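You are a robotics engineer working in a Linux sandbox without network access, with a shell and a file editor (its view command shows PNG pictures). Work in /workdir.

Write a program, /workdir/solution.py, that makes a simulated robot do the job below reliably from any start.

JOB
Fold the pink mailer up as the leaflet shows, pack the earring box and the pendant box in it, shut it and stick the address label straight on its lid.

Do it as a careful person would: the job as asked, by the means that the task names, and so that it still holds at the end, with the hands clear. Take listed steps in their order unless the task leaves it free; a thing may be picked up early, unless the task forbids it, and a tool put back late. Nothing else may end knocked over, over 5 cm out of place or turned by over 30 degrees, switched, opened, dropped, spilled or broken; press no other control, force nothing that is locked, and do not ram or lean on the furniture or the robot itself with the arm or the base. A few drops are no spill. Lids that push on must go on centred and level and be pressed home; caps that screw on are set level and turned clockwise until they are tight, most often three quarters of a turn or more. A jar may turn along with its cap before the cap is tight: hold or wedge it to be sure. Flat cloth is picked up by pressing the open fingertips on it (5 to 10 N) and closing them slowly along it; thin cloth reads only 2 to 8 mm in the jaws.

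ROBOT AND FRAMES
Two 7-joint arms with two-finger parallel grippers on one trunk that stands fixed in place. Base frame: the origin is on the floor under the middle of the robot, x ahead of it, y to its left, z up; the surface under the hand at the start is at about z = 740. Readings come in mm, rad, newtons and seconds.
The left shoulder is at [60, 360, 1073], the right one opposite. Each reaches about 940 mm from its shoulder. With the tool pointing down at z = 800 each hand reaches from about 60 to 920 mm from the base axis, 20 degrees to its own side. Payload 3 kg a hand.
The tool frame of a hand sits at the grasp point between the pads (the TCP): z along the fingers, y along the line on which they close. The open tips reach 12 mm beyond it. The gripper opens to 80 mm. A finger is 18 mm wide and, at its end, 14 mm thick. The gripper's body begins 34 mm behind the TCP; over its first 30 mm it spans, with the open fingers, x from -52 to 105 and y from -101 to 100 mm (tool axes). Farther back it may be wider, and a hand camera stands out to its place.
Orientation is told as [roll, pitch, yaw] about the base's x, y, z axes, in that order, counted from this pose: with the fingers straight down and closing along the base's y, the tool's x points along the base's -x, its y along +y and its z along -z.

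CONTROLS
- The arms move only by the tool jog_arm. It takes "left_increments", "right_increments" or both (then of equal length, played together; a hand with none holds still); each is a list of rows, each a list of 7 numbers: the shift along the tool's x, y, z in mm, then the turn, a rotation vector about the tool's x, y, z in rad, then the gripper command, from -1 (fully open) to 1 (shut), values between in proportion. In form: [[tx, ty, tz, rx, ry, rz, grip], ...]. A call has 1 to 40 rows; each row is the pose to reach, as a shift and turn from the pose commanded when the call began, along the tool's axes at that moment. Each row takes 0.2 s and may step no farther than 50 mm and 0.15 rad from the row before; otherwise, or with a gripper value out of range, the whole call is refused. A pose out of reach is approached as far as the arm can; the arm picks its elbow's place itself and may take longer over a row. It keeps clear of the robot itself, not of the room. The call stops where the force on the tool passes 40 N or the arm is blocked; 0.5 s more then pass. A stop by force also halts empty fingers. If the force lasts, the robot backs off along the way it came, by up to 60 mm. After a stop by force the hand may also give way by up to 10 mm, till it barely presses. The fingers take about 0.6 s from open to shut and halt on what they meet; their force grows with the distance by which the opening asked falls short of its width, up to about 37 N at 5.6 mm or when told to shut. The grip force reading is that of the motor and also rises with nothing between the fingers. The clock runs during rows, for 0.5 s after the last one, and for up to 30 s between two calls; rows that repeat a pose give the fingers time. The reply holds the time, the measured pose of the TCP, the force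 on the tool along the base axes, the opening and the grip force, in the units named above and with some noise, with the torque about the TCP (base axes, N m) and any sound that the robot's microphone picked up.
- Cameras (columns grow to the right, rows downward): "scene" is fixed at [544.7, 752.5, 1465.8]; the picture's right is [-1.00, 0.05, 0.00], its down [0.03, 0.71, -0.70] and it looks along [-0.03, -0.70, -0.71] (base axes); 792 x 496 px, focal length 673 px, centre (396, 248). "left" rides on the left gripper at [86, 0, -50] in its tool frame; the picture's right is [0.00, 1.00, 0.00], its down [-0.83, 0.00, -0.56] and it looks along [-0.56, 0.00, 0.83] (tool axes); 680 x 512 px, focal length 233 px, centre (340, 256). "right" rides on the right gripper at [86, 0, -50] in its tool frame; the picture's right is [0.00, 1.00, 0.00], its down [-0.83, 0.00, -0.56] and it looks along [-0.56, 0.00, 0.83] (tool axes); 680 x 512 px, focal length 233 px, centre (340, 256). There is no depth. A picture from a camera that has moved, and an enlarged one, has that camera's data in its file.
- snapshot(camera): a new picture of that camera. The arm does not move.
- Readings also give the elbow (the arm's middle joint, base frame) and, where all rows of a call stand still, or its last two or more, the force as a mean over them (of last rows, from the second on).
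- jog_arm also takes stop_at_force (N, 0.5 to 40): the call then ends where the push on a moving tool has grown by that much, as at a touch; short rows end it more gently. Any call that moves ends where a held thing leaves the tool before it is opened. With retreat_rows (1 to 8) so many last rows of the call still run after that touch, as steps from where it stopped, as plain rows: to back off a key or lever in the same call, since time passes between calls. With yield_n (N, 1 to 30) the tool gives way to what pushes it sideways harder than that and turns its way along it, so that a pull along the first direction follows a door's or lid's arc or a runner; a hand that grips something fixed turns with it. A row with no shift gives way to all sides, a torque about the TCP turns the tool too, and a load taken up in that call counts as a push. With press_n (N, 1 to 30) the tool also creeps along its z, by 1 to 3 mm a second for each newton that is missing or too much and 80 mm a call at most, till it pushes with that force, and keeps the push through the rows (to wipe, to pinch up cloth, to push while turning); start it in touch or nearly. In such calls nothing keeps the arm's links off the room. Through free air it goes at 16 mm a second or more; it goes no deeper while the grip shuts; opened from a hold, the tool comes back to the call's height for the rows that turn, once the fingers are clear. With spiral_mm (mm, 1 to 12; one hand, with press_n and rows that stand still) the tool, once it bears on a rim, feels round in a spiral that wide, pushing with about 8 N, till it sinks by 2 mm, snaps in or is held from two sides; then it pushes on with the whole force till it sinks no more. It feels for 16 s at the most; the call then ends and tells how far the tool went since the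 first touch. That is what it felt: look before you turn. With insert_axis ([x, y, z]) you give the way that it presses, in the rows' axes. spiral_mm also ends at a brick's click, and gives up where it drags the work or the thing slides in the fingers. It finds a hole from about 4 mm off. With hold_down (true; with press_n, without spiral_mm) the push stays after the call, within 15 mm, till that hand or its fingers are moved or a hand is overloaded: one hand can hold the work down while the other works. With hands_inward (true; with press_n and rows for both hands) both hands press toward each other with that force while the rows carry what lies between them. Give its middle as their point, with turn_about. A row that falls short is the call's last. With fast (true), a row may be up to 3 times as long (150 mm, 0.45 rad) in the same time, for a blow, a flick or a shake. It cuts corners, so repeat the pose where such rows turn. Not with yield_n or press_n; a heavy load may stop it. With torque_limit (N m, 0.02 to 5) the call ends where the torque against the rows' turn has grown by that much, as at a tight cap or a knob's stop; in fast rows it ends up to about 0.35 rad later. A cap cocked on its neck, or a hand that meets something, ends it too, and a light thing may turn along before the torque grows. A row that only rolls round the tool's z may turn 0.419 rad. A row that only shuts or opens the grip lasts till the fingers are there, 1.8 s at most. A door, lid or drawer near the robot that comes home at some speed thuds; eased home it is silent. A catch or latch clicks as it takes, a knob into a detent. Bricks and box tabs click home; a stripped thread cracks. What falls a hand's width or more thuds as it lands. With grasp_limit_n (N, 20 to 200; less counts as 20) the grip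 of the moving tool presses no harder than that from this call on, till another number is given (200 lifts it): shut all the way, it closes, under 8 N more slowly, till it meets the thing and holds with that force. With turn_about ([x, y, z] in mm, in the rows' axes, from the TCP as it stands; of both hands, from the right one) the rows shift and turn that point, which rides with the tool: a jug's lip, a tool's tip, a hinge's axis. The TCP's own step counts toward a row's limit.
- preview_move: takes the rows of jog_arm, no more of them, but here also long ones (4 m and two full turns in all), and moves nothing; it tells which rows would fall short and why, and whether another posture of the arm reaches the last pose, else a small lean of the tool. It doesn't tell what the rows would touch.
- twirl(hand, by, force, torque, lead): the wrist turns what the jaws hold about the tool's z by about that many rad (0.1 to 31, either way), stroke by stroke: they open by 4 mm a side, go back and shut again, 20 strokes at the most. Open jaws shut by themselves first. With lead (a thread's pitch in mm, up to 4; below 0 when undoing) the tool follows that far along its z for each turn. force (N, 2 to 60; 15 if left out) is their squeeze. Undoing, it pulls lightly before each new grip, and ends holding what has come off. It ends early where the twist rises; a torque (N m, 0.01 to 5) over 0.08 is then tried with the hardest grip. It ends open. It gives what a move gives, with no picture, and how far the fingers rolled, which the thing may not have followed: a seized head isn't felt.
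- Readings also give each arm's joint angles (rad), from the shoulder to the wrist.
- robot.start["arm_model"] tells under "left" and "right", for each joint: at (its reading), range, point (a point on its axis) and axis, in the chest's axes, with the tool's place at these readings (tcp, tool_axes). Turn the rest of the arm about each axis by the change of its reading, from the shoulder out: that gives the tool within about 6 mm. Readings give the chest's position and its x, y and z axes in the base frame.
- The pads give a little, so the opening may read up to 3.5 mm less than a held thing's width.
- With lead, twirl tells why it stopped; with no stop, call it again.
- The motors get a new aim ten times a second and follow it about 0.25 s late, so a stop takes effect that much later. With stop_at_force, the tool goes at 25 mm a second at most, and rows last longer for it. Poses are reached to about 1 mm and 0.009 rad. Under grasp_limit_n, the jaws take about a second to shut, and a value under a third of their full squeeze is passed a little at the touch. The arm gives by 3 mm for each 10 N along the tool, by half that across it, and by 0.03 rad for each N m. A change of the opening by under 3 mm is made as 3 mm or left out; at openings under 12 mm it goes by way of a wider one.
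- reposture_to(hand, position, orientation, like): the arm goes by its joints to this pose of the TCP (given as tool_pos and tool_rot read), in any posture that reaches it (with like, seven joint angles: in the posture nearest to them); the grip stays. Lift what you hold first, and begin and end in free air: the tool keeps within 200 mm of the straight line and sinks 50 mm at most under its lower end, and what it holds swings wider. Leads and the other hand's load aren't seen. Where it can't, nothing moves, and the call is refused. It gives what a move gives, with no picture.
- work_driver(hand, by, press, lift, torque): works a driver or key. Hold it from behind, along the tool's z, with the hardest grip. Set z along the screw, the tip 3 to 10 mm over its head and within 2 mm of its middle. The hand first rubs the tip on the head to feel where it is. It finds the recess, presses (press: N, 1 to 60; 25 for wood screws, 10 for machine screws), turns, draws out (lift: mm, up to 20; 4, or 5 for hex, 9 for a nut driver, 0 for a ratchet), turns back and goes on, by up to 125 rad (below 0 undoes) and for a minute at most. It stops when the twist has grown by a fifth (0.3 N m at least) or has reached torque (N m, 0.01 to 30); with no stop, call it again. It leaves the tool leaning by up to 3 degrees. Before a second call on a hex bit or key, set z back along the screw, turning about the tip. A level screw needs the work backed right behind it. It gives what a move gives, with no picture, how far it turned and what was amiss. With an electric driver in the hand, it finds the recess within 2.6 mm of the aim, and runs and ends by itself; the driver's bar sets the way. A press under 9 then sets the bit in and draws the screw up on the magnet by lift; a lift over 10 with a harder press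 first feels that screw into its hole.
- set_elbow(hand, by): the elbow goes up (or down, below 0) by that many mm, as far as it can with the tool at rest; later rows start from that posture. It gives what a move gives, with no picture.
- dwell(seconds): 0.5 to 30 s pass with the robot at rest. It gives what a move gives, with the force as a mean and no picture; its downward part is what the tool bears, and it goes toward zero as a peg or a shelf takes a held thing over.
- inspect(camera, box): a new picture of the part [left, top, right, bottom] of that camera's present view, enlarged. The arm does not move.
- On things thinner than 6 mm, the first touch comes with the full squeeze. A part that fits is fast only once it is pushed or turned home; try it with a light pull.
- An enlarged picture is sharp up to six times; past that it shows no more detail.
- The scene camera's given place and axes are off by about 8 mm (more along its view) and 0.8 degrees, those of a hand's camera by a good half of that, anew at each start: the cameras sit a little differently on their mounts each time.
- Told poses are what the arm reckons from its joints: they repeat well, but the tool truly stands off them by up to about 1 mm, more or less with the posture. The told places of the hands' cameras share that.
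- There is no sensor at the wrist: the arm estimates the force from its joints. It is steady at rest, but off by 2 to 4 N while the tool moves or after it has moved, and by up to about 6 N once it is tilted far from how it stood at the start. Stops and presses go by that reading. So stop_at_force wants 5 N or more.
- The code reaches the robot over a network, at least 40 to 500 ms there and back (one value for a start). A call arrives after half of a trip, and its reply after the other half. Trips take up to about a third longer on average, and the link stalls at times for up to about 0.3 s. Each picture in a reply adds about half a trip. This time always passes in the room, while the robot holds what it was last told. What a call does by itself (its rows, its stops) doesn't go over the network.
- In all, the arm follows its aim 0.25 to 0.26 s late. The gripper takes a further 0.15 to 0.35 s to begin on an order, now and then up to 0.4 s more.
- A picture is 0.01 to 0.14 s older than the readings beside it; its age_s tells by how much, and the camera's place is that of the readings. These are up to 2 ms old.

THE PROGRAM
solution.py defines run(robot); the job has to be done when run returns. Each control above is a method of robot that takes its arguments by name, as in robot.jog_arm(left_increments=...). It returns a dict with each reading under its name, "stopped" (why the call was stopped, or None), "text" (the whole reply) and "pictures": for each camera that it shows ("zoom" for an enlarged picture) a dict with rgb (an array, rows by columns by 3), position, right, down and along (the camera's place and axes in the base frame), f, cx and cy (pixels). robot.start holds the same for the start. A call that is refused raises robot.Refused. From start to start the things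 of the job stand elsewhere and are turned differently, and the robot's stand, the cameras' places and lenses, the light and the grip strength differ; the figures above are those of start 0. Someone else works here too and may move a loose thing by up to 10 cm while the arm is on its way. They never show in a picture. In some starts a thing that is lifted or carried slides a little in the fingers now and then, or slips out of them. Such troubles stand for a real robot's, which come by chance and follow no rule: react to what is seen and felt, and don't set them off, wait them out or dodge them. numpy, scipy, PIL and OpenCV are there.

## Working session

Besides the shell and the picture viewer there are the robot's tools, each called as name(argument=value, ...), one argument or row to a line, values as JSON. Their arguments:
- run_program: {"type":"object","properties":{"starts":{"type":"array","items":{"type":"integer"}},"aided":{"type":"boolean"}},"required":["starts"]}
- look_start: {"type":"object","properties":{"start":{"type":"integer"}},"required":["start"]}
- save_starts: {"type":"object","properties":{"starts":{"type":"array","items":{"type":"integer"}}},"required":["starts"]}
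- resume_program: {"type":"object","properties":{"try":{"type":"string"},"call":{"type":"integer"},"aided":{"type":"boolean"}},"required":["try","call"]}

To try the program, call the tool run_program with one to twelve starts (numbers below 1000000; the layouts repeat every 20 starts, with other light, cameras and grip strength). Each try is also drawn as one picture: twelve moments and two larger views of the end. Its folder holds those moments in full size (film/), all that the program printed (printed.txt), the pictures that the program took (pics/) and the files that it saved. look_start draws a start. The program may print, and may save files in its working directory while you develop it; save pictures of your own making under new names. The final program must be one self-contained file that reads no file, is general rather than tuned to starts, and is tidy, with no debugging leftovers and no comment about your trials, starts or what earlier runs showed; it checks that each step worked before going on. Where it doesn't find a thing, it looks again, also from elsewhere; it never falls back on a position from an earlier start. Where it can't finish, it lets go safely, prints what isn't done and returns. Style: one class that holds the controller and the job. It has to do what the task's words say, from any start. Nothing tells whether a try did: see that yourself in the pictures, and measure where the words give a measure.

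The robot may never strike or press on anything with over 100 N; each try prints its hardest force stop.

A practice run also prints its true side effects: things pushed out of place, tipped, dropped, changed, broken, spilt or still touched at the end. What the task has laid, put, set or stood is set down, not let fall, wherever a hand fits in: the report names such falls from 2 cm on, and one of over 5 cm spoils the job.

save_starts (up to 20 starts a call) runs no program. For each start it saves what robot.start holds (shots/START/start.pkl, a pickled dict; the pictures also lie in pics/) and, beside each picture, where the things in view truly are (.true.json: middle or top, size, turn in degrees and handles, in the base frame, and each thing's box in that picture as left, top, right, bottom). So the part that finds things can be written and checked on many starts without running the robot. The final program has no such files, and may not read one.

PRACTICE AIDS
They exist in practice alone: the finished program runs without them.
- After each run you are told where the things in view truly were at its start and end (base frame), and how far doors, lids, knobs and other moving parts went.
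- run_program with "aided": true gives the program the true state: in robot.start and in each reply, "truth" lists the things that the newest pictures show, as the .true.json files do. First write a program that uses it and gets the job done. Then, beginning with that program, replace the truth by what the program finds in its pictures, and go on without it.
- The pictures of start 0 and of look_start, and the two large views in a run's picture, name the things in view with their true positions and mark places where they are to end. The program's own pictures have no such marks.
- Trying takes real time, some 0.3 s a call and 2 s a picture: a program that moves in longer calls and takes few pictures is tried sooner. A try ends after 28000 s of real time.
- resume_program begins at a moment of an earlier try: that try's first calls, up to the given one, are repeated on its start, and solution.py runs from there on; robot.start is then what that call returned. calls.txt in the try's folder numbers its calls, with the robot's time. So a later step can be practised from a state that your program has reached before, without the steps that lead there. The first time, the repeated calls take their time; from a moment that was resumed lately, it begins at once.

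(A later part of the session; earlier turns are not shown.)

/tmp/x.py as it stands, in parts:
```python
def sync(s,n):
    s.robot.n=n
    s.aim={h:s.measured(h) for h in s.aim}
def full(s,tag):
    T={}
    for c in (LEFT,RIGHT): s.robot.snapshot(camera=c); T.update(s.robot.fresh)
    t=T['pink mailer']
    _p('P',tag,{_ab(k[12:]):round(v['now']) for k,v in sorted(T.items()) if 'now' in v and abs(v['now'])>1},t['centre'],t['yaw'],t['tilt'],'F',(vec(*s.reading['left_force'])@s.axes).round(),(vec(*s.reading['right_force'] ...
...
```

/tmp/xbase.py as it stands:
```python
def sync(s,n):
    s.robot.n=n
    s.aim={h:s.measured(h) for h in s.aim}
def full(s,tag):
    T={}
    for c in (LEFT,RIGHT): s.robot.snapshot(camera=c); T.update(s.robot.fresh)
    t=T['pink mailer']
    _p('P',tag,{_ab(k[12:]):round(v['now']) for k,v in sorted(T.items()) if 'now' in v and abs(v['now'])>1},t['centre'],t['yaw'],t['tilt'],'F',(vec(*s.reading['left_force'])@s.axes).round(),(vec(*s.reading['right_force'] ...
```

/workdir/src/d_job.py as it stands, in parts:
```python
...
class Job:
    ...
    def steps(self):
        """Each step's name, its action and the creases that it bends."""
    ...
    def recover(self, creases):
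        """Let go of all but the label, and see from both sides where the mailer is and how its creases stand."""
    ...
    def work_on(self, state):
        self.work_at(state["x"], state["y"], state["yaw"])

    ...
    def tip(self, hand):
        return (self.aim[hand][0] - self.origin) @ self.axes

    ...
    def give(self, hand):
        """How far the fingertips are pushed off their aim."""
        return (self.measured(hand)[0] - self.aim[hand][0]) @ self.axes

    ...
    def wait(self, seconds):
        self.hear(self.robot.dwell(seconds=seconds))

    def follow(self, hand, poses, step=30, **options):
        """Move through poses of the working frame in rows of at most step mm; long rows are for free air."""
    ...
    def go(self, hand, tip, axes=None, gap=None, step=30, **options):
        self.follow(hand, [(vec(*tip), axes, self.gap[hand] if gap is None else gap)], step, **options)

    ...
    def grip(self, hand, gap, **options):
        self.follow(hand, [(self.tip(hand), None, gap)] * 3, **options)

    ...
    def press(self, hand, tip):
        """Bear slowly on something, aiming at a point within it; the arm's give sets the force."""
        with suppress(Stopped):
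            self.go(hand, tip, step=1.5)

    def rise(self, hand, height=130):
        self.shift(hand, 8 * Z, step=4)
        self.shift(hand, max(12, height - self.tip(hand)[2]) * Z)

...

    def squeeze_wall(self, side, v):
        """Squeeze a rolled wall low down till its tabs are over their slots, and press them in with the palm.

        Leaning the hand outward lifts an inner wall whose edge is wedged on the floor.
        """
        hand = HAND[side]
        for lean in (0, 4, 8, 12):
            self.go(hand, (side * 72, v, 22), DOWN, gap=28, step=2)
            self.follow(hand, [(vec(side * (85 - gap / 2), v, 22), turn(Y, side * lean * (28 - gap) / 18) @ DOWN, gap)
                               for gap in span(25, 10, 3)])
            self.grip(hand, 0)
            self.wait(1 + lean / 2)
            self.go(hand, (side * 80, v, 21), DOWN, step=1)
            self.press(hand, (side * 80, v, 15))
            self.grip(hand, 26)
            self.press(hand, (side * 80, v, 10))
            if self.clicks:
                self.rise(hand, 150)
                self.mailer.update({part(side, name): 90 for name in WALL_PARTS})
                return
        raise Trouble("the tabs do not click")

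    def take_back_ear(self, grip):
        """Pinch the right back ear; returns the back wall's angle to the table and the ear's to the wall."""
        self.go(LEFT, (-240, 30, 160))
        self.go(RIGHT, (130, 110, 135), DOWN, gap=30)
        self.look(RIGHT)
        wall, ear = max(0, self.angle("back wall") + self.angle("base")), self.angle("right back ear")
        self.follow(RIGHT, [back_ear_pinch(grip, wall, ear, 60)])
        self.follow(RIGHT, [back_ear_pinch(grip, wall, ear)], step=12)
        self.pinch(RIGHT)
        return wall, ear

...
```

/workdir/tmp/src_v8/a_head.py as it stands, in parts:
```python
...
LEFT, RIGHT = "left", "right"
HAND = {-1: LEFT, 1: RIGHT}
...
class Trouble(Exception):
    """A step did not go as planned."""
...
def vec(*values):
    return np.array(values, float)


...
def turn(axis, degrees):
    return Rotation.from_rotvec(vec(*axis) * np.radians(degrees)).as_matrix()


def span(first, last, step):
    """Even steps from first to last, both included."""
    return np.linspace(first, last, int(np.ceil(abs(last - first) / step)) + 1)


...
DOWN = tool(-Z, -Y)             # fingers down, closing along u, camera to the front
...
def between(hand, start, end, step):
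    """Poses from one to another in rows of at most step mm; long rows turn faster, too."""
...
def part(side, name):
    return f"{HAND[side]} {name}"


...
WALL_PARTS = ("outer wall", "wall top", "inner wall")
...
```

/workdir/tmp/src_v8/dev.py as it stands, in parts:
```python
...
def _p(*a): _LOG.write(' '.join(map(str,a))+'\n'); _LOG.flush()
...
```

resume_program(
  try="117_start4006",
  call=215,
  aided=true,
)

```text
start 4006: the program ran to its end; ended at 476 s after 36 calls; force stops 0; side effects: order box right back ear is still touched; order box left side is still touched; order box left roll is still touched; picture: runs/123_start4006/film.png
truly, at the start (base frame, mm): pink mailer middle [486.0, 5.0, 741.0], turned -65.0 degrees; earring box middle [491.0, 308.0, 760.0], turned -66.0 degrees; pink mailer inside top [490.0, 6.0, 743.0], turned -65.0 degrees; pendant box middle [591.0, 353.0, 760.0], turned -66.0 degrees; address label middle [487.0, -319.0, 815.0], turned -79.0 degrees; pink mailer right inner wall middle [562.0, -160.0, 741.0], turned to 0.0 degrees (shut 90.0, open 0.0); pink mailer right wall top middle [548.0, -130.0, 741.0], turned to 0.0 degrees (shut 90.0, open 0.0); label feeder middle [529.0, -311.0, 777.0], turned -79.0 degrees; pink mailer right outer wall middle [534.0, -99.0, 741.0], turned to -0.0 degrees (shut 90.0, open 0.0); order board middle [546.0, 332.0, 745.0], turned -66.0 degrees; pink mailer right front ear middle [454.0, -124.0, 741.0], turned to -0.0 degrees (shut 90.0, open 0.0); pink mailer right back ear middle [605.0, -55.0, 741.0], turned to 0.0 degrees (shut 90.0, open 0.0); pink mailer right lid wing middle [678.0, -11.0, 741.0], turned to 0.0 degrees (shut 90.0, open 0.0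); pink mailer front wall middle [409.0, -31.0, 741.0], turned to 0.0 degrees (shut 90.0, open 0.0); pink mailer left lid wing middle [599.0, 160.0, 741.0], turned to 0.0 degrees (shut 90.0, open 0.0); pink mailer back wall middle [563.0, 40.0, 741.0], turned to -0.0 degrees (shut 90.0, open 0.0)
truly, at the end (base frame, mm): pink mailer middle [515.0, 29.0, 741.0], turned -79.0 degrees; earring box middle [491.0, 308.0, 760.0], turned -66.0 degrees; pendant box middle [591.0, 353.0, 760.0], turned -66.0 degrees; pink mailer left outer wall middle [500.0, 111.0, 772.0], turned to 89.8 degrees (shut 90.0, open 0.0); pink mailer left inner wall middle [501.0, 105.0, 774.0], turned to 98.9 degrees (shut 90.0, open 0.0); pink mailer left front ear middle [470.0, 102.0, 771.0], turned to 89.5 degrees (shut 90.0, open 0.0); pink mailer right back ear middle [569.0, -58.0, 771.0], turned to 48.6 degrees (shut 90.0, open 0.0); pink mailer left wall top middle [501.0, 108.0, 803.0], turned to 80.6 degrees (shut 90.0, open 0.0); pink mailer right outer wall middle [537.0, -83.0, 742.0], turned to 0.5 degrees (shut 90.0, open 0.0); pink mailer right front ear middle [500.0, -56.0, 771.0], turned to 86.6 degrees (shut 90.0, open 0.0); pink mailer right wall top middle [543.0, -116.0, 742.0], turned to -0.1 degrees (shut 90.0, open 0.0); pink mailer right lid wing middle [586.0, -53.0, 855.0], turned to 0.8 degrees (shut 90.0, open 0.0); pink mailer right inner wall middle [549.0, -149.0, 742.0], turned to 0.1 degrees (shut 90.0, open 0.0); pink mailer front wall middle [461.0, 19.0, 772.0], turned to 88.0 degrees (shut 90.0, open 0.0); pink mailer back wall middle [569.0, 40.0, 772.0], turned to 89.6 degrees (shut 90.0, open 0.0); pink mailer left lid wing middle [552.0, 132.0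, 855.0], turned to 0.1 degrees (shut 90.0, open 0.0)
truly, parts that move: pink mailer right inner wall turns from 90 (shut) to 0 (open) degrees: 0 at the start, 0 to 0.1 on the way, 0.1 at the end; pink mailer right wall top turns from 90 (shut) to 0 (open) degrees: 0 at the start, -0.1 to 0 on the way, -0.1 at the end; pink mailer right outer wall turns from 90 (shut) to 0 (open) degrees: -0 at the start, -0 to 0.6 on the way, 0.5 at the end; pink mailer right front ear turns from 90 (shut) to 0 (open) degrees: -0 at the start, -0 to 86.6 on the way, 86.6 at the end; pink mailer right back ear turns from 90 (shut) to 0 (open) degrees: 0 at the start, 0 to 50.6 on the way, 48.6 at the end; pink mailer right lid wing turns from 90 (shut) to 0 (open) degrees: 0 at the start, 0 to 0.8 on the way, 0.8 at the end; pink mailer front wall turns from 90 (shut) to 0 (open) degrees: 0 at the start, 0 to 88 on the way, 88 at the end; pink mailer left lid wing turns from 90 (shut) to 0 (open) degrees: 0 at the start, 0 to 0.1 on the way, 0.1 at the end
```

```bash
cd /workdir && ./xl
```

```text
 m#216 exp:1637 l[-72. -8. 22.] e[0.6 0.2 0.9] a0.6 F[ 1 -1 3] g27.3 
 m#217 exp:1638 l[-80. -8. 22.] e[-0. 1.1 -0.4] a0.4 F[2 0 1] g12.1 
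P gap10 {lfe: 90, liw: 124, low: 90, lwt: 51} [513.0, 30.0, 742.0] -79.0 0 F [ 2. -0. 1.] [-1. 0. 7.]
 m#220 exp:1639 l[-80. -8. 22.] e[-0.6 0.5 -0.7] a0.5 F[-2 -1 1] g9.0 
P shut {lfe: 90, liw: 121, low: 90, lwt: 58} [513.0, 30.0, 742.0] -79.0 0 F [-2. -1. 1.] [0. 0. 6.]
 m#224 exp:1641 l[-80. -8. 22.] e[-0.5 0.7 -0.7] a0.5 F[-2 0 1] g9.0 
 m#225 exp:1642 l[-80. -8. 22.] e[-1. 0.7 -0.6] a0.4 F[-2 -1 1] g9.4 
P open9.5 {lfe: 90, liw: 123, low: 90, lwt: 56} [514.0, 30.0, 742.0] -79.0 0 F [-2. -1. 1.] [ 0. -0. 7.]
 m#228 press:817,exp:1643 l[-80. -8. 10.] e[0.2 0.9 9.6] a0.5 F[-5 -9 26] g11.7 
P press10 {lfe: 90, liw: 107, low: 90, lwt: 70} [514.0, 30.0, 741.0] -79.0 0 F [-5. -9. 26.] [-0. 1. 5.]
 m#231 exp:1645 l[-80. -8. 10.] e[ 0.1 0.8 11. ] a0.6 F[ 3 -1 0] g26.5 
P open {lfe: 89, liw: 111, low: 89, lwt: 56} [515.0, 29.0, 741.0] -79.0 0 F [ 3. -1. 0.] [1. 2. 5.]
 m#234 press:817,exp:1646 l[-80. -8. 10.] e[ 0.1 0.8 11. ] a0.6 F[ 4 -1 0] g26.5 
P press10 {lfe: 89, liw: 111, low: 89, lwt: 56} [515.0, 29.0, 741.0] -79.0 0 F [ 4. -1. 0.] [1. 2. 5.]
 m#237 exp:1637 l[-72. -8. 22.] e[-0.2 0. -1.4] a0.1 F[-2 -1 0] g26.9 
 m#238 exp:1638 l[-80. -8. 22.] e[-0. 1.2 -1.2] a0.2 F[3 0 0] g10.1 
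P gap10 {lfe: 90, liw: 118, low: 90, lwt: 62} [515.0, 30.0, 742.0] -79.0 0 F [ 3. -0. -0.] [0. 1. 4.]
 m#241 exp:1639 l[-80. -8. 22.] e[-0.1 0.7 -1.5] a0.9 F[3 0 0] g9.8 
P shut {lfe: 90, liw: 117, low: 90, lwt: 62} [515.0, 30.0, 741.0] -79.0 0 F [ 3. 0. -1.] [0. 1. 4.]
 m#245 exp:1641 l[-80. -8. 22.] e[-0.7 0.4 -0.7] a0.3 F[-1 2 0] g9.0 
 m#246 exp:1642 l[-80. -8. 22.] e[-0.4 0. -1.3] a0.2 F[-1 0 0] g9.4 
P open9.5 {lfe: 90, liw: 117, low: 90, lwt: 61} [515.0, 30.0, 742.0] -79.0 0 F [-1. 0. 0.] [1. 1. 4.]
 HEARD 249 jog_arm heard: click, click
 m#249 press:817,exp:1643 l[-80. -8. 10.] e[0.6 0.5 8.8] a0.5 F[-5 -7 23] g10.5 heard: click, click
P press10 {lfe: 90, liw: 99, low: 90, lwt: 81} [515.0, 29.0, 741.0] -79.0 0 F [-5. -7. 23.] [1. 2. 3.]
```

```bash
cd /workdir && ./lv 118_4001 '.' 150 | awk '/=== 11/,/=== 12/' | sed 's/ oF.*//' ; awk '$1>=255 && $1<=400 {printf "%s:%s:%s ",$1,$2,substr($4,1,3)}' runs/117_start4001/calls.txt
```

```text
=== 11 lock the right wall #265 t=533
 m#266 carry:1189,lock_right_wall:1210 l[-79.7 -38. 35.5] e[-0.2 -0. 1.5] a0.3 F[0 0 4] g9.7
 m#267 lock_right_wall:1211 r[200. -0. 130.] e[0.4 1.3 1.1] a0.3 F[0 -1 0] g0.0
 L#269 lock_right_wall:1212 r sh0.87 (456.7,79.7,-105.0)±0.2 err[0.7 -0.3 0. ] tilt0 lfe=86±3/90
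 m#270 lift_edge:992,curl_wall:1069,lock_right_wall:1214 r[229.3 0. 5.5] e[0.3 0.9 0.8] a0.4 F[-1 -1 0] g0.0
 m#271 lift_edge:993,curl_wall:1069,lock_right_wall:1214 r[229.3 0. -0. ] e[-0.1 1.3 1.4] a0.4 F[-1 -1 -1] g0.0
 m#272 feel_edge:982,lift_edge:995,curl_wall:1069,lock_right_wall:1214 r[220.7 0. -0. ] e[1.9 1.4 1.4] a0.3 F[5 -1 2] g0.0
 m#273 feel_edge:982,lift_edge:995,curl_wall:1069,lock_right_wall:1214 r[219.7 0. -0. ] e[2.3 1.1 1.2] a0.3 F[6 -1 4] g0.0
 m#274 lift_edge:996,curl_wall:1069,lock_right_wall:1214 r[187.7 -0. 57.7] e[0.1 1.1 1.5] a0.2 F[4 0 3] g0.0
 m#276 curl_wall:1071,lock_right_wall:1214 r[232.7 -0. 67.7] e[-0.1 0.9 0.8] a0.3 F[0 -2 -2] g0.0
 m#277 curl_wall:1072,lock_right_wall:1214 r[232.7 -0. 75.7] e[0.4 1.2 0.4] a0.3 F[1 -3 -1] g0.0
 m#279 settle:797,curl_wall:1072,lock_right_wall:1214 r[232.7 -0. 100. ] e[-0.5 -1.4 0.2] a0.3 F[-1 -1 -2] g0.0
 m#279 curl_wall:1072,lock_right_wall:1214 r[232.7 -0. 100. ] e[-0.5 -1.4 0.2] a0.3 F[-1 -1 -2] g0.0
 L#281 curl_wall:1073,lock_right_wall:1214 r sh0.85 (457.4,80.9,-105.1)±0.4 err[1.4 0.9 -0.1] tilt0 lfe=86±3/90 rwt*=21±4/22 riw*=5±5/4
 m#282 roll_wall:1080,lock_right_wall:1215 r[250.7 -5. 17.7] e[-0.1 -1.6 -0. ] a0.2 F[1 0 0] g50.0
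 m#283 roll_wall:1081,lock_right_wall:1215 r[242.7 -5. 17.7] e[0.1 -1.8 0.3] a0.3 F[3 1 1] g49.4
 m#285 roll_wall:1082,lock_right_wall:1215 r[73.5 -5. 36. ] e[-0.6 -0.9 1. ] a0.1 F[0 0 2] g30.2
 m#286 squeeze_wall:1118,lock_right_wall:1218 r[72. -5. 22.] e[0.1 -1.4 0.8] a0.1 F[1 0 3] g28.1
 STOP 287 jog_arm stopped in row 6 (right hand): the held thing left the tool; the commanded pose is now the measured one | follow:1571,squeeze_wall:1
 m#288 squeeze_wall:1119,lock_right_wall:1218 r[80. -5. 22.] e[0. 0.1 0.2] a0.1 F[0 0 0] g10.5
 HEARD 289 jog_arm heard: click, click
 m#289 squeeze_wall:1121,lock_right_wall:1218 r[80. -5. 22.] e[0.2 0.2 0.2] a0.1 F[0 0 0] g9.5
 m#291 squeeze_wall:1123,lock_right_wall:1218 r[80. -5. 21.] e[0.2 0.2 1.2] a0.1 F[0 -1 2] g9.5
 m#292 press:817,squeeze_wall:1124,lock_right_wall:1218 r[80. -5. 15.] e[-0.3 0.2 7.1] a0.2 F[5 -3 19] g9.5
 m#293 squeeze_wall:1125,lock_right_wall:1218 r[80. -5. 15.] e[0.1 0.2 7.1] a0.1 F[-1 -1 -1] g26.5
 m#294 press:817,squeeze_wall:1126,lock_right_wall:1218 r[80. -5. 10.] e[-1.8 0.4 8.4] a0.7 F[4 -3 19] g26.5
 m#295 squeeze_wall:1128,lock_right_wall:1218 r[80. -5. 18.] e[-0.8 0.3 0.6] a0.4 F[1 -1 3] g26.5
 m#296 squeeze_wall:1128,lock_right_wall:1218 r[80. -5. 150.] e[-0.5 -0.2 0.3] a0.2 F[0 -2 0] g26.5
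PRINT The mailer is folded, packed, shut and labelled.
mounts {'left': array([-0.2, 1.5, 9.1, -0.2, 0.2, -0.3]), 'right': array([3. , 1.7, 10. , -0.1, -0.2, -0.7])} t=590
255:519.9:jog 256:521.0:dwe 257:521.1:sna 258:523.1:jog 259:524.3:jog 260:525.8:jog 261:527.4:jog 262:528.2:jog 263:533.0:jog 264:537.6:dwe 265:539.5:jog 266:540.3:jog 267:541.3:jog 268:542.3:jog 269:543.5:dwe 270:543.7:sna 271:545.7:jog 272:547.1:jog 273:555.7:jog 274:557.5:jog 275:559.8:jog 276:562.0:jog 277:563.9:jog 278:565.5:dwe 279:566.3:jog 280:567.7:jog 281:569.2:jog 282:570.6:jog 283:573.5:jog 284:575.4:jog 285:577.0:jog 286:580.6:dwe 287:581.5:jog 288:582.9:jog 289:584.3:jog 290:585.7:jog 291:588.4:jog 292:590.8:jog 293:592.6:jog 294:598.2:dwe 295:599.2:jog 296:600.9:jog 297:602.9:jog 298:604.3:jog 299:607.2:jog 300:609.0:jog 301:610.7:jog 302:618.3:dwe 303:619.5:jog 304:620.9:jog 305:623.2:jog 306:624.6:jog 307:626.2:jog 308:628.0:jog 309:629.7:jog 310:632.5:jog 311:634.1:jog 312:635.7:jog 313:636.7:jog 314:637.7:jog 315:639.5:jog 316:640.9:jog 317:642.2:rep 318:643.2:jog 319:645.0:jog 320:645.8:jog 321:648.1:jog 322:648.9:jog 323:650.4:rep 324:651.5:dwe 325:651.7:sna 326:652.9:dwe 327:653.0:sna 328:656.1:jog 329:658.1:jog 330:659.2:dwe 331:659.4:sna 332:661.3:jog 333:662.4:jog 334:663.8:jog 335:665.4:jog 336:666.6:jog 337:668.6:jog 338:669.9:jog 339:672.3:jog 340:673.4:dwe 341:673.5:sna 342:676.4:jog 343:677.6:jog 344:681.4:jog 345:687.0:jog 346:688.5:jog 347:690.7:jog 348:691.8:jog 349:693.0:jog 350:694.6:dwe 351:695.4:jog 352:696.8:jog 353:699.4:jog 354:700.8:jog 355:703.5:jog 356:705.5:jog 357:706.3:jog 358:707.7:jog 359:711.3:dwe 360:712.2:jog 361:713.6:jog 362:715.6:jog 363:717.0:jog 364:720.0:jog 365:721.8:jog 366:723.5:jog 367:729.1:dwe 368:730.1:jog 369:731.5:jog 370:733.6:jog 371:735.2:jog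 372:737.5:jog 373:739.3:jog 374:740.7:jog 375:748.3:dwe 376:749.5:jog 377:751.0:jog 378:752.8:jog 379:754.2:jog 380:755.8:jog 381:757.5:jog 382:759.4:jog 383:760.2:jog 384:762.3:jog 385:763.9:jog 386:765.5:jog 387:766.4:jog 388:767.4:jog 389:769.0:jog 390:770.9:jog 391:772.7:rep 392:773.7:jog 393:775.3:jog 394:778.3:jog 395:779.9:jog 396:782.3:rep 397:783.4:dwe 398:783.5:sna 399:784.7:dwe 400:784.9:sna 
```

```bash
cd /workdir && cat /tmp/xbase.py > /tmp/x.py && cat >> /tmp/x.py <<'EOF'
def exp(s):
    sync(s,273); s.gap={LEFT:0,RIGHT:30}
    s.mailer.update(x=457.4,y=80.9,yaw=-105.1); s.mailer.pop('base',None); s.work_on(s.mailer)
    side,hand,v=1,RIGHT,-5
    _p('tip',s.tip(RIGHT))
    s.clicks=0; full(s,'rolled')
    for lean in (0,):
        s.go(hand, (side * 72, v, 22), DOWN, gap=28, step=2); full(s,('open',lean))
        s.follow(hand, [(vec(side * (85 - gap / 2), v, 22), turn(Y, side * lean * (28 - gap) / 18) @ DOWN, gap) for gap in span(25, 10, 3)]); full(s,'gap10')
        s.grip(hand, 0)
        s.wait(1 + lean / 2); full(s,'shut')
        s.go(hand, (side * 80, v, 21), DOWN, step=1)
        s.press(hand, (side * 80, v, 15)); full(s,'press15')
        s.grip(hand, 26); full(s,'open26')
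        s.press(hand, (side * 80, v, 10)); full(s,'press10')
        if s.clicks: break
EOF
./mk2 x 118_4001 11
```

```text
resume 118_start4001 call 265
```

resume_program(
  try="117_start4001",
  call=273,
  aided=true,
)

```text
start 4001: the program ran to its end; ended at 573 s after 22 calls; force stops 1, the hardest at 40 N; side effects: order box left side is still touched; order box left inner is still touched; order box right roll is still touched; picture: runs/124_start4001/film.png
truly, at the start (base frame, mm): pink mailer middle [489.0, -33.0, 741.0], turned -53.0 degrees; earring box middle [480.0, 288.0, 760.0], turned -89.0 degrees; pink mailer inside top [492.0, -31.0, 743.0], turned -53.0 degrees; pendant box middle [590.0, 290.0, 760.0], turned -89.0 degrees; address label middle [519.0, -320.0, 815.0], turned -108.0 degrees; label feeder middle [560.0, -333.0, 777.0], turned -108.0 degrees; pink mailer right inner wall middle [597.0, -178.0, 741.0], turned to 0.0 degrees (shut 90.0, open 0.0); pink mailer right wall top middle [577.0, -152.0, 741.0], turned to 0.0 degrees (shut 90.0, open 0.0); order board middle [540.0, 289.0, 745.0], turned -89.0 degrees; pink mailer right outer wall middle [557.0, -125.0, 741.0], turned to -0.0 degrees (shut 90.0, open 0.0); pink mailer right front ear middle [484.0, -166.0, 741.0], turned to -0.0 degrees (shut 90.0, open 0.0); pink mailer right back ear middle [617.0, -67.0, 741.0], turned to 0.0 degrees (shut 90.0, open 0.0); pink mailer left lid wing middle [566.0, 143.0, 741.0], turned to 0.0 degrees (shut 90.0, open 0.0); pink mailer front wall middle [421.0, -84.0, 741.0], turned to 0.0 degrees (shut 90.0, open 0.0); pink mailer left back ear middle [493.0, 100.0, 741.0], turned to 0.0 degrees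 (shut 90.0, open 0.0); pink mailer right lid wing middle [679.0, -8.0, 741.0], turned to 0.0 degrees (shut 90.0, open 0.0)
truly, at the end (base frame, mm): pink mailer middle [456.0, 81.0, 742.0], turned -105.0 degrees; earring box middle [480.0, 288.0, 760.0], turned -89.0 degrees; pendant box middle [590.0, 290.0, 760.0], turned -89.0 degrees; address label middle [519.0, -320.0, 815.0], turned -108.0 degrees; pink mailer right outer wall middle [435.0, 1.0, 772.0], turned to 90.4 degrees (shut 90.0, open 0.0); pink mailer right inner wall middle [438.0, 13.0, 775.0], turned to 91.1 degrees (shut 90.0, open 0.0); pink mailer left front ear middle [446.0, 166.0, 771.0], turned to 90.0 degrees (shut 90.0, open 0.0); pink mailer right front ear middle [406.0, 12.0, 771.0], turned to 90.1 degrees (shut 90.0, open 0.0); pink mailer right wall top middle [436.0, 4.0, 803.0], turned to 77.1 degrees (shut 90.0, open 0.0); pink mailer left wall top middle [476.0, 158.0, 803.0], turned to 88.4 degrees (shut 90.0, open 0.0); pink mailer left inner wall middle [475.0, 155.0, 773.0], turned to 92.0 degrees (shut 90.0, open 0.0); pink mailer left outer wall middle [477.0, 161.0, 772.0], turned to 90.4 degrees (shut 90.0, open 0.0); pink mailer front wall middle [403.0, 95.0, 772.0], turned to 88.5 degrees (shut 90.0, open 0.0); pink mailer back wall middle [508.0, 67.0, 772.0], turned to 89.6 degrees (shut 90.0, open 0.0); pink mailer right lid wing middle [485.0, -24.0, 855.0], turned to 0.4 degrees (shut 90.0, open 0.0); pink mailer left lid wing middle [533.0, 158.0, 855.0], turned to 0.1 degrees (shut 90.0, open 0.0)
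truly, parts that move: pink mailer right inner wall turns from 90 (shut) to 0 (open) degrees: 0 at the start, 0 to 138.9 on the way, 91.1 at the end; pink mailer right wall top turns from 90 (shut) to 0 (open) degrees: 0 at the start, -0.2 to 77.1 on the way, 77.1 at the end; pink mailer right outer wall turns from 90 (shut) to 0 (open) degrees: -0 at the start, -0 to 90.5 on the way, 90.4 at the end; pink mailer right front ear turns from 90 (shut) to 0 (open) degrees: -0 at the start, -34.1 to 147.7 on the way, 90.1 at the end; pink mailer right back ear turns from 90 (shut) to 0 (open) degrees: 0 at the start, 0 to 145.1 on the way, 90.1 at the end; pink mailer left lid wing turns from 90 (shut) to 0 (open) degrees: 0 at the start, 0 to 0.1 on the way, 0.1 at the end; pink mailer front wall turns from 90 (shut) to 0 (open) degrees: 0 at the start, 0 to 148.5 on the way, 88.5 at the end; pink mailer left back ear turns from 90 (shut) to 0 (open) degrees: 0 at the start, 0 to 151.2 on the way, 90 at the end
```

```bash
cd /workdir && ./xl 230
```

```text
tip [75.4 -5.2 57. ]
P rolled {lbe: 90, lfe: 90, liw: 92, low: 90, lwt: 88, riw: 98, row: 89, rwt: 14} [455.0, 80.0, 742.0] -105.0 0 F [ 1. -2. 1.] [ 0. -1. 2.]
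 m#276 exp:1638 r[72. -5. 22.] e[-0.1 -0.7 1.8] a0.4 F[2 0 4] g28.1 
P (open, 0) {lbe: 90, lfe: 90, liw: 92, low: 90, lwt: 88, riw: 139, row: 90, rwt: 14} [455.0, 80.0, 742.0] -105.0 0 F [ 1. 0. -1.] [ 2. -0. 4.]
 m#279 exp:1639 r[80. -5. 22.] e[-0.4 -0.4 1.2] a0.2 F[-1 0 2] g15.7 
P gap10 {lbe: 90, lfe: 90, liw: 92, low: 90, lwt: 88, riw: 129, row: 90, rwt: 41} [455.0, 78.0, 742.0] -105.0 0 F [ 2. -2. -2.] [-1. -0. 2.]
 m#282 exp:1640 r[80. -5. 22.] e[ 0.9 -0.3 0.1] a0.2 F[3 0 2] g9.5 
P shut {lbe: 90, lfe: 90, liw: 92, low: 90, lwt: 88, riw: 121, row: 90, rwt: 59} [456.0, 80.0, 742.0] -105.0 0 F [-2. -0. -1.] [ 4. -0. 1.]
 m#286 exp:1642 r[80. -5. 21.] e[ 0.9 -0.2 0.8] a0.2 F[4 0 2] g8.9 
 m#287 press:817,exp:1643 r[80. -5. 15.] e[ 0.5 -0.2 6.7] a0.3 F[ 7 -2 18] g8.9 
P press15 {lbe: 90, lfe: 90, liw: 92, low: 90, lwt: 88, riw: 120, row: 90, rwt: 60} [456.0, 81.0, 742.0] -105.0 0 F [-3. -2. -1.] [ 7. -2. 18.]
 m#290 exp:1644 r[80. -5. 15.] e[-1.4 0.3 5.2] a0.4 F[ 3 -2 12] g25.9 
P open26 {lbe: 90, lfe: 90, liw: 92, low: 90, lwt: 88, riw: 92, row: 90, rwt: 76} [456.0, 81.0, 742.0] -105.0 0 F [-4. -2. -1.] [ 3. -2. 12.]
 m#293 press:817,exp:1645 r[80. -5. 10.] e[-1.9 0.6 10. ] a0.8 F[ 6 -2 23] g25.9 
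P press10 {lbe: 90, lfe: 90, liw: 92, low: 90, lwt: 88, riw: 91, row: 90, rwt: 77} [456.0, 81.0, 742.0] -105.0 0 F [-4. -2. -1.] [ 6. -2. 23.]
```

```bash
cd /workdir && cat >> /tmp/xbase.py <<'EOF'
def w(s,side,tag):
    h=HAND[side]; s.robot.snapshot(camera=h); T=dict(s.robot.fresh)
    g=lambda k:('%.0f'%T['pink mailer '+k]['now'] if 'pink mailer '+k in T else '?')
    _p('W',tag,*[g(part(side,k)) for k in WALL_PARTS],'g%.1f'%s.reading[h+'_finger_gap'],'F',(vec(*s.reading[h+'_force'])@s.axes).round(),'e',s.give(h))
def hard(s):
    if s.reading['left_finger_gap']>20:
        sync(s,215); s.gap={LEFT:28,RIGHT:0}; s.mailer.update(x=514.9,y=29.4,yaw=-80.1); r=-1,LEFT,-8
    else:
        sync(s,273); s.gap={LEFT:0,RIGHT:30}; s.mailer.update(x=457.4,y=80.9,yaw=-105.1); r=1,RIGHT,-5
    s.mailer.pop('base',None); s.work_on(s.mailer); s.clicks=0
    return r
EOF
cat /tmp/xbase.py > /tmp/x.py && cat >> /tmp/x.py <<'EOF'
def exp(s):
    side,hand,v=hard(s)
    for lean in (0,4,8,12):
        s.go(hand, (side * 72, v, 22), DOWN, gap=28, step=2)
        s.follow(hand, [(vec(side * (85 - gap / 2), v, 22), turn(Y, side * lean * (28 - gap) / 18) @ DOWN, gap) for gap in span(25, 10, 3)])
        s.grip(hand, 0)
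        s.wait(1 + lean / 2); w(s,side,('shut',lean))
        s.go(hand, (side * 80, v, 22), DOWN, step=1)
        s.grip(hand, 9.5)
        s.press(hand, (side * 80, v, 14)); w(s,side,'press14')
        s.grip(hand, 0); w(s,side,'shut')
        s.grip(hand, 26); w(s,side,'open26')
        s.press(hand, (side * 80, v, 10)); w(s,side,'press10')
        if s.clicks: break
EOF
./mk2 x 118_4001 11
```

```text
resume 118_start4001 call 265
```

resume_program(
  try="117_start4001",
  call=273,
  aided=true,
)

```text
start 4001: the program ran to its end; ended at 597 s after 31 calls; force stops 0; side effects: order box left side is still touched; order box left inner is still touched; order box right roll is still touched; picture: runs/125_start4001/film.png
truly, at the start (base frame, mm): pink mailer middle [489.0, -33.0, 741.0], turned -53.0 degrees; earring box middle [480.0, 288.0, 760.0], turned -89.0 degrees; pink mailer inside top [492.0, -31.0, 743.0], turned -53.0 degrees; pendant box middle [590.0, 290.0, 760.0], turned -89.0 degrees; address label middle [519.0, -320.0, 815.0], turned -108.0 degrees; label feeder middle [560.0, -333.0, 777.0], turned -108.0 degrees; pink mailer right inner wall middle [597.0, -178.0, 741.0], turned to 0.0 degrees (shut 90.0, open 0.0); pink mailer right wall top middle [577.0, -152.0, 741.0], turned to 0.0 degrees (shut 90.0, open 0.0); order board middle [540.0, 289.0, 745.0], turned -89.0 degrees; pink mailer right outer wall middle [557.0, -125.0, 741.0], turned to -0.0 degrees (shut 90.0, open 0.0); pink mailer right front ear middle [484.0, -166.0, 741.0], turned to -0.0 degrees (shut 90.0, open 0.0); pink mailer right back ear middle [617.0, -67.0, 741.0], turned to 0.0 degrees (shut 90.0, open 0.0); pink mailer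 left lid wing middle [566.0, 143.0, 741.0], turned to 0.0 degrees (shut 90.0, open 0.0); pink mailer front wall middle [421.0, -84.0, 741.0], turned to 0.0 degrees (shut 90.0, open 0.0); pink mailer left back ear middle [493.0, 100.0, 741.0], turned to 0.0 degrees (shut 90.0, open 0.0); pink mailer right lid wing middle [679.0, -8.0, 741.0], turned to 0.0 degrees (shut 90.0, open 0.0)
truly, at the end (base frame, mm): pink mailer middle [456.0, 81.0, 742.0], turned -105.0 degrees; earring box middle [480.0, 288.0, 760.0], turned -89.0 degrees; pendant box middle [590.0, 290.0, 760.0], turned -89.0 degrees; address label middle [519.0, -320.0, 815.0], turned -108.0 degrees; pink mailer right inner wall middle [437.0, 7.0, 773.0], turned to 91.4 degrees (shut 90.0, open 0.0); pink mailer right outer wall middle [435.0, 0.0, 772.0], turned to 90.4 degrees (shut 90.0, open 0.0); pink mailer left front ear middle [446.0, 166.0, 771.0], turned to 90.0 degrees (shut 90.0, open 0.0); pink mailer right front ear middle [406.0, 11.0, 771.0], turned to 90.0 degrees (shut 90.0, open 0.0); pink mailer right wall top middle [436.0, 4.0, 803.0], turned to 89.0 degrees (shut 90.0, open 0.0); pink mailer right back ear middle [465.0, -4.0, 771.0], turned to 90.0 degrees (shut 90.0, open 0.0); pink mailer left wall top middle [476.0, 157.0, 803.0], turned to 88.1 degrees (shut 90.0, open 0.0); pink mailer left inner wall middle [475.0, 155.0, 773.0], turned to 92.3 degrees (shut 90.0, open 0.0); pink mailer left outer wall middle [477.0, 161.0, 772.0], turned to 90.4 degrees (shut 90.0, open 0.0); pink mailer front wall middle [403.0, 95.0, 772.0], turned to 88.8 degrees (shut 90.0, open 0.0); pink mailer back wall middle [509.0, 67.0, 772.0], turned to 88.9 degrees (shut 90.0, open 0.0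); pink mailer right lid wing middle [486.0, -25.0, 855.0], turned to 0.4 degrees (shut 90.0, open 0.0)
truly, parts that move: pink mailer right inner wall turns from 90 (shut) to 0 (open) degrees: 0 at the start, 0 to 139 on the way, 91.4 at the end; pink mailer right wall top turns from 90 (shut) to 0 (open) degrees: 0 at the start, 0 to 89 on the way, 89 at the end; pink mailer right outer wall turns from 90 (shut) to 0 (open) degrees: -0 at the start, -0 to 90.5 on the way, 90.4 at the end; pink mailer right front ear turns from 90 (shut) to 0 (open) degrees: -0 at the start, -0 to 90.2 on the way, 90 at the end; pink mailer right back ear turns from 90 (shut) to 0 (open) degrees: 0 at the start, 0 to 90.2 on the way, 90 at the end; pink mailer left lid wing turns from 90 (shut) to 0 (open) degrees: 0 at the start, 0 to 0.1 on the way, 0.1 at the end; pink mailer front wall turns from 90 (shut) to 0 (open) degrees: 0 at the start, 0 to 88.8 on the way, 88.8 at the end; pink mailer left back ear turns from 90 (shut) to 0 (open) degrees: 0 at the start, 0 to 90 on the way, 90 at the end
```

resume_program(
  try="117_start4006",
  call=215,
  aided=true,
)

```text
start 4006: the program ran to its end; ended at 480 s after 30 calls; force stops 0; side effects: order box right back ear is still touched; order box left roll is still touched; picture: runs/126_start4006/film.png
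truly, at the start (base frame, mm): pink mailer middle [486.0, 5.0, 741.0], turned -65.0 degrees; earring box middle [491.0, 308.0, 760.0], turned -66.0 degrees; pink mailer inside top [490.0, 6.0, 743.0], turned -65.0 degrees; pendant box middle [591.0, 353.0, 760.0], turned -66.0 degrees; address label middle [487.0, -319.0, 815.0], turned -79.0 degrees; pink mailer right inner wall middle [562.0, -160.0, 741.0], turned to 0.0 degrees (shut 90.0, open 0.0); pink mailer right wall top middle [548.0, -130.0, 741.0], turned to 0.0 degrees (shut 90.0, open 0.0); label feeder middle [529.0, -311.0, 777.0], turned -79.0 degrees; pink mailer right outer wall middle [534.0, -99.0, 741.0], turned to -0.0 degrees (shut 90.0, open 0.0); order board middle [546.0, 332.0, 745.0], turned -66.0 degrees; pink mailer right front ear middle [454.0, -124.0, 741.0], turned to -0.0 degrees (shut 90.0, open 0.0); pink mailer right back ear middle [605.0, -55.0, 741.0], turned to 0.0 degrees (shut 90.0, open 0.0); pink mailer right lid wing middle [678.0, -11.0, 741.0], turned to 0.0 degrees (shut 90.0, open 0.0); pink mailer front wall middle [409.0, -31.0, 741.0], turned to 0.0 degrees (shut 90.0, open 0.0); pink mailer left lid wing middle [599.0, 160.0, 741.0], turned to 0.0 degrees (shut 90.0, open 0.0); pink mailer back wall middle [563.0, 40.0, 741.0], turned to -0.0 degrees (shut 90.0, open 0.0)
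truly, at the end (base frame, mm): pink mailer middle [515.0, 30.0, 741.0], turned -79.0 degrees; earring box middle [491.0, 308.0, 760.0], turned -66.0 degrees; pendant box middle [591.0, 353.0, 760.0], turned -66.0 degrees; pink mailer left inner wall middle [500.0, 105.0, 773.0], turned to 91.6 degrees (shut 90.0, open 0.0); pink mailer left outer wall middle [499.0, 111.0, 772.0], turned to 90.4 degrees (shut 90.0, open 0.0); pink mailer left front ear middle [468.0, 102.0, 772.0], turned to 90.1 degrees (shut 90.0, open 0.0); pink mailer right back ear middle [569.0, -57.0, 771.0], turned to 48.6 degrees (shut 90.0, open 0.0); pink mailer left wall top middle [500.0, 107.0, 803.0], turned to 88.8 degrees (shut 90.0, open 0.0); pink mailer right outer wall middle [536.0, -82.0, 742.0], turned to 0.5 degrees (shut 90.0, open 0.0); pink mailer right front ear middle [499.0, -56.0, 772.0], turned to 86.6 degrees (shut 90.0, open 0.0); pink mailer right wall top middle [543.0, -116.0, 742.0], turned to -0.1 degrees (shut 90.0, open 0.0); pink mailer right lid wing middle [586.0, -53.0, 855.0], turned to 0.8 degrees (shut 90.0, open 0.0); pink mailer right inner wall middle [549.0, -148.0, 742.0], turned to 0.1 degrees (shut 90.0, open 0.0); pink mailer front wall middle [460.0, 19.0, 772.0], turned to 86.2 degrees (shut 90.0, open 0.0); pink mailer back wall middle [568.0, 40.0, 772.0], turned to 89.5 degrees (shut 90.0, open 0.0); pink mailer left lid wing middle [551.0, 133.0, 855.0], turned to 0.1 degrees (shut 90.0, open 0.0)
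truly, parts that move: pink mailer right inner wall turns from 90 (shut) to 0 (open) degrees: 0 at the start, 0 to 0.1 on the way, 0.1 at the end; pink mailer right wall top turns from 90 (shut) to 0 (open) degrees: 0 at the start, -0.1 to 0 on the way, -0.1 at the end; pink mailer right outer wall turns from 90 (shut) to 0 (open) degrees: -0 at the start, -0 to 0.6 on the way, 0.5 at the end; pink mailer right front ear turns from 90 (shut) to 0 (open) degrees: -0 at the start, -0 to 86.6 on the way, 86.6 at the end; pink mailer right back ear turns from 90 (shut) to 0 (open) degrees: 0 at the start, 0 to 50.6 on the way, 48.6 at the end; pink mailer right lid wing turns from 90 (shut) to 0 (open) degrees: 0 at the start, 0 to 0.8 on the way, 0.8 at the end; pink mailer front wall turns from 90 (shut) to 0 (open) degrees: 0 at the start, 0 to 86.2 on the way, 86.2 at the end; pink mailer left lid wing turns from 90 (shut) to 0 (open) degrees: 0 at the start, 0 to 0.1 on the way, 0.1 at the end
```

```bash
cd /workdir && for d in $(ls -d runs/*/ | sort | tail -2); do echo $d; grep -E '^W|HEARD|STOP|Error' $d/log.txt | sed 's/  */ /g' | cut -c1-150; done
```

```text
runs/125_start4001/
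W ('shut', 0) 90 58 121 g8.9 F [ 4. -1. 0.] e [ 0.9 -0.3 0. ]
W press14 90 63 115 g10.8 F [ 7. -3. 19.] e [-0.1 0.3 7.4]
W shut 90 64 115 g9.2 F [ 6. -2. 16.] e [0.2 0.4 7.3]
W open26 89 56 112 g26.2 F [ 0. -1. 2.] e [0.4 0.1 8. ]
W press10 90 80 87 g26.2 F [ 4. -3. 24.] e [-2. 0.4 9.7]
 STOP 290 jog_arm stopped in row 6 (right hand): the held thing left the tool; the commanded pose is now the measured one | follow:1571,exp:1646,run:1
W ('shut', 4) 90 61 118 g9.7 F [-0. -2. -1.] e [ 0.7 -0.2 0.2]
W press14 90 69 109 g12.4 F [ 5. -4. 18.] e [-0.9 1. 6.6]
W shut 90 76 105 g9.5 F [ 6. -3. 16.] e [-0.5 0.9 6.3]
 HEARD 301 jog_arm heard: click, click
W open26 90 81 98 g26.5 F [ 1. -2. 12.] e [-1.3 0.9 5.6]
W press10 90 89 91 g26.5 F [ 3. -3. 21.] e [-1.9 1. 8.6]
runs/126_start4006/
W ('shut', 0) 90 58 121 g9.0 F [ 0. 1. -1.] e [-0.1 0.4 -0.9]
W press14 90 62 116 g10.5 F [-4. -6. 19.] e [-0.2 0.8 6.1]
W shut 90 66 114 g9.0 F [-5. -4. 17.] e [-0.6 1.1 5.8]
W open26 89 57 111 g26.1 F [ 1. -0. 2.] e [-0.6 0.9 6.8]
W press10 89 81 87 g26.1 F [-4. -5. 22.] e [1.4 1.3 8.5]
W ('shut', 4) 90 62 118 g9.8 F [2. 1. 1.] e [ 0.2 1. -1.3]
W press14 90 76 103 g10.1 F [-5. -3. 14.] e [-0.2 0.8 5. ]
W shut 90 78 102 g9.4 F [-5. -6. 14.] e [-0.1 0.8 4.8]
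W open26 90 74 105 g26.5 F [-2. -2. 0.] e [-0.3 0.7 5.2]
 HEARD 244 jog_arm heard: click, click
W press10 90 89 92 g26.5 F [-6. -5. 20.] e [1.6 1.2 7.5]
```

```bash
cd /workdir && grep -n "class Trouble" -A8 src/a_head.py && python3 - <<'EOF'
exec(open('/tmp/ed.py').read())
between(D,'    def squeeze_wall','    def take_back_ear','''    def squeeze_wall(self, side, v):
        """Squeeze a rolled wall low down till its tabs are over their slots, and press them in with the palm.

        Leaning the hand outward lifts an inner wall whose edge is wedged on the floor. A light grip lets the
        palm start the tabs into the slots before the fingers open.
        """
        hand = HAND[side]
        for lean in (0, 4, 8, 12):
            self.go(hand, (side * 72, v, 22), DOWN, gap=28, step=2)
            self.follow(hand, [(vec(side * (85 - gap / 2), v, 22), turn(Y, side * lean * (28 - gap) / 18) @ DOWN, gap)
                               for gap in span(25, 10, 3)])
            self.grip(hand, 0)
            self.wait(1 + lean / 2)
            self.go(hand, (side * 80, v, 22), DOWN, step=1)
            self.grip(hand, 9.5)
            self.press(hand, (side * 80, v, 14))
            self.grip(hand, 0)
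            self.grip(hand, 26)
            self.press(hand, (side * 80, v, 10))
            if self.clicks:
                self.rise(hand, 150)
                self.mailer.update({part(side, name): 90 for name in WALL_PARTS})
                return
        raise Trouble("the tabs do not click")

''')
EOF
sed -n '/def squeeze_wall/,/def crease_back_wall/p' src/d_job.py | grep -n "def " ; cat /tmp/xbase.py > /tmp/x.py && cat >> /tmp/x.py <<'EOF'
def exp(s):
    sync(s,249); s.gap={LEFT:26,RIGHT:0}
    s.mailer.update(x=514.9,y=29.4,yaw=-80.1); s.mailer.update({'back wall':88,'right back ear':50}); s.mailer.pop('base',None); s.work_on(s.mailer)
    name,action,creases=Job.steps(s)[9]
    s.failures=1; s.clicks=0
    s.recover(creases)
    action()
EOF
./mk2 x 118_4006 9
```

```text
26:class Trouble(Exception):
27-    """A step did not go as planned."""
28-
29-
30-class Stopped(Trouble):
31-    """A hand met more force than the arm allows."""
32-
33-
34-# ---------------------------------------------------------------- geometry
1:    def squeeze_wall(self, side, v):
26:    def take_back_ear(self, grip):
37:    def crease_back_wall(self):
resume 118_start4006 call 204
```

resume_program(
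  try="117_start4006",
  call=249,
  aided=true,
)

```text
start 4006: the program ran to its end; ended at 544 s after 23 calls; force stops 1, the hardest at 40 N; side effects: none; picture: runs/127_start4006/film.png
truly, at the start (base frame, mm): pink mailer middle [486.0, 5.0, 741.0], turned -65.0 degrees; earring box middle [491.0, 308.0, 760.0], turned -66.0 degrees; pink mailer inside top [490.0, 6.0, 743.0], turned -65.0 degrees; pendant box middle [591.0, 353.0, 760.0], turned -66.0 degrees; address label middle [487.0, -319.0, 815.0], turned -79.0 degrees; pink mailer right inner wall middle [562.0, -160.0, 741.0], turned to 0.0 degrees (shut 90.0, open 0.0); pink mailer right wall top middle [548.0, -130.0, 741.0], turned to 0.0 degrees (shut 90.0, open 0.0); label feeder middle [529.0, -311.0, 777.0], turned -79.0 degrees; pink mailer right outer wall middle [534.0, -99.0, 741.0], turned to -0.0 degrees (shut 90.0, open 0.0); order board middle [546.0, 332.0, 745.0], turned -66.0 degrees; pink mailer right front ear middle [454.0, -124.0, 741.0], turned to -0.0 degrees (shut 90.0, open 0.0); pink mailer right back ear middle [605.0, -55.0, 741.0], turned to 0.0 degrees (shut 90.0, open 0.0); pink mailer right lid wing middle [678.0, -11.0, 741.0], turned to 0.0 degrees (shut 90.0, open 0.0); pink mailer front wall middle [409.0, -31.0, 741.0], turned to 0.0 degrees (shut 90.0, open 0.0); pink mailer left lid wing middle [599.0, 160.0, 741.0], turned to 0.0 degrees (shut 90.0, open 0.0); pink mailer back wall middle [563.0, 40.0, 741.0], turned to -0.0 degrees (shut 90.0, open 0.0)
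truly, at the end (base frame, mm): pink mailer middle [513.0, 31.0, 741.0], turned -80.0 degrees; earring box middle [491.0, 308.0, 760.0], turned -66.0 degrees; pink mailer inside top [517.0, 32.0, 743.0], turned -80.0 degrees; pendant box middle [591.0, 353.0, 760.0], turned -66.0 degrees; address label middle [487.0, -319.0, 815.0], turned -79.0 degrees; pink mailer left wall top middle [490.0, 152.0, 792.0], turned to 41.7 degrees (shut 90.0, open 0.0); order board middle [546.0, 332.0, 745.0], turned -66.0 degrees; pink mailer left inner wall middle [496.0, 124.0, 805.0], turned to 69.1 degrees (shut 90.0, open 0.0); pink mailer left lid wing middle [628.0, 149.0, 822.0], turned to 0.1 degrees (shut 90.0, open 0.0); pink mailer left outer wall middle [494.0, 133.0, 765.0], turned to 49.6 degrees (shut 90.0, open 0.0); pink mailer left back ear middle [555.0, 121.0, 779.0], turned to 87.5 degrees (shut 90.0, open 0.0); pink mailer left front ear middle [465.0, 106.0, 773.0], turned to 85.9 degrees (shut 90.0, open 0.0); pink mailer right front ear middle [495.0, -55.0, 773.0], turned to 86.6 degrees (shut 90.0, open 0.0); pink mailer right back ear middle [587.0, -46.0, 777.0], turned to 65.0 degrees (shut 90.0, open 0.0); pink mailer right lid wing middle [662.0, -37.0, 822.0], turned to 0.8 degrees (shut 90.0, open 0.0); pink mailer right inner wall middle [546.0, -147.0, 742.0], turned to 0.1 degrees (shut 90.0, open 0.0)
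truly, parts that move: pink mailer right inner wall turns from 90 (shut) to 0 (open) degrees: 0 at the start, 0 to 0.1 on the way, 0.1 at the end; pink mailer right wall top turns from 90 (shut) to 0 (open) degrees: 0 at the start, -0.1 to 0 on the way, -0.1 at the end; pink mailer right outer wall turns from 90 (shut) to 0 (open) degrees: -0 at the start, -0 to 0.6 on the way, 0.3 at the end; pink mailer right front ear turns from 90 (shut) to 0 (open) degrees: -0 at the start, -0 to 86.6 on the way, 86.6 at the end; pink mailer right back ear turns from 90 (shut) to 0 (open) degrees: 0 at the start, 0 to 65 on the way, 65 at the end; pink mailer right lid wing turns from 90 (shut) to 0 (open) degrees: 0 at the start, 0 to 0.8 on the way, 0.8 at the end; pink mailer front wall turns from 90 (shut) to 0 (open) degrees: 0 at the start, 0 to 85.9 on the way, 84.7 at the end; pink mailer left lid wing turns from 90 (shut) to 0 (open) degrees: 0 at the start, 0 to 0.1 on the way, 0.1 at the end
```

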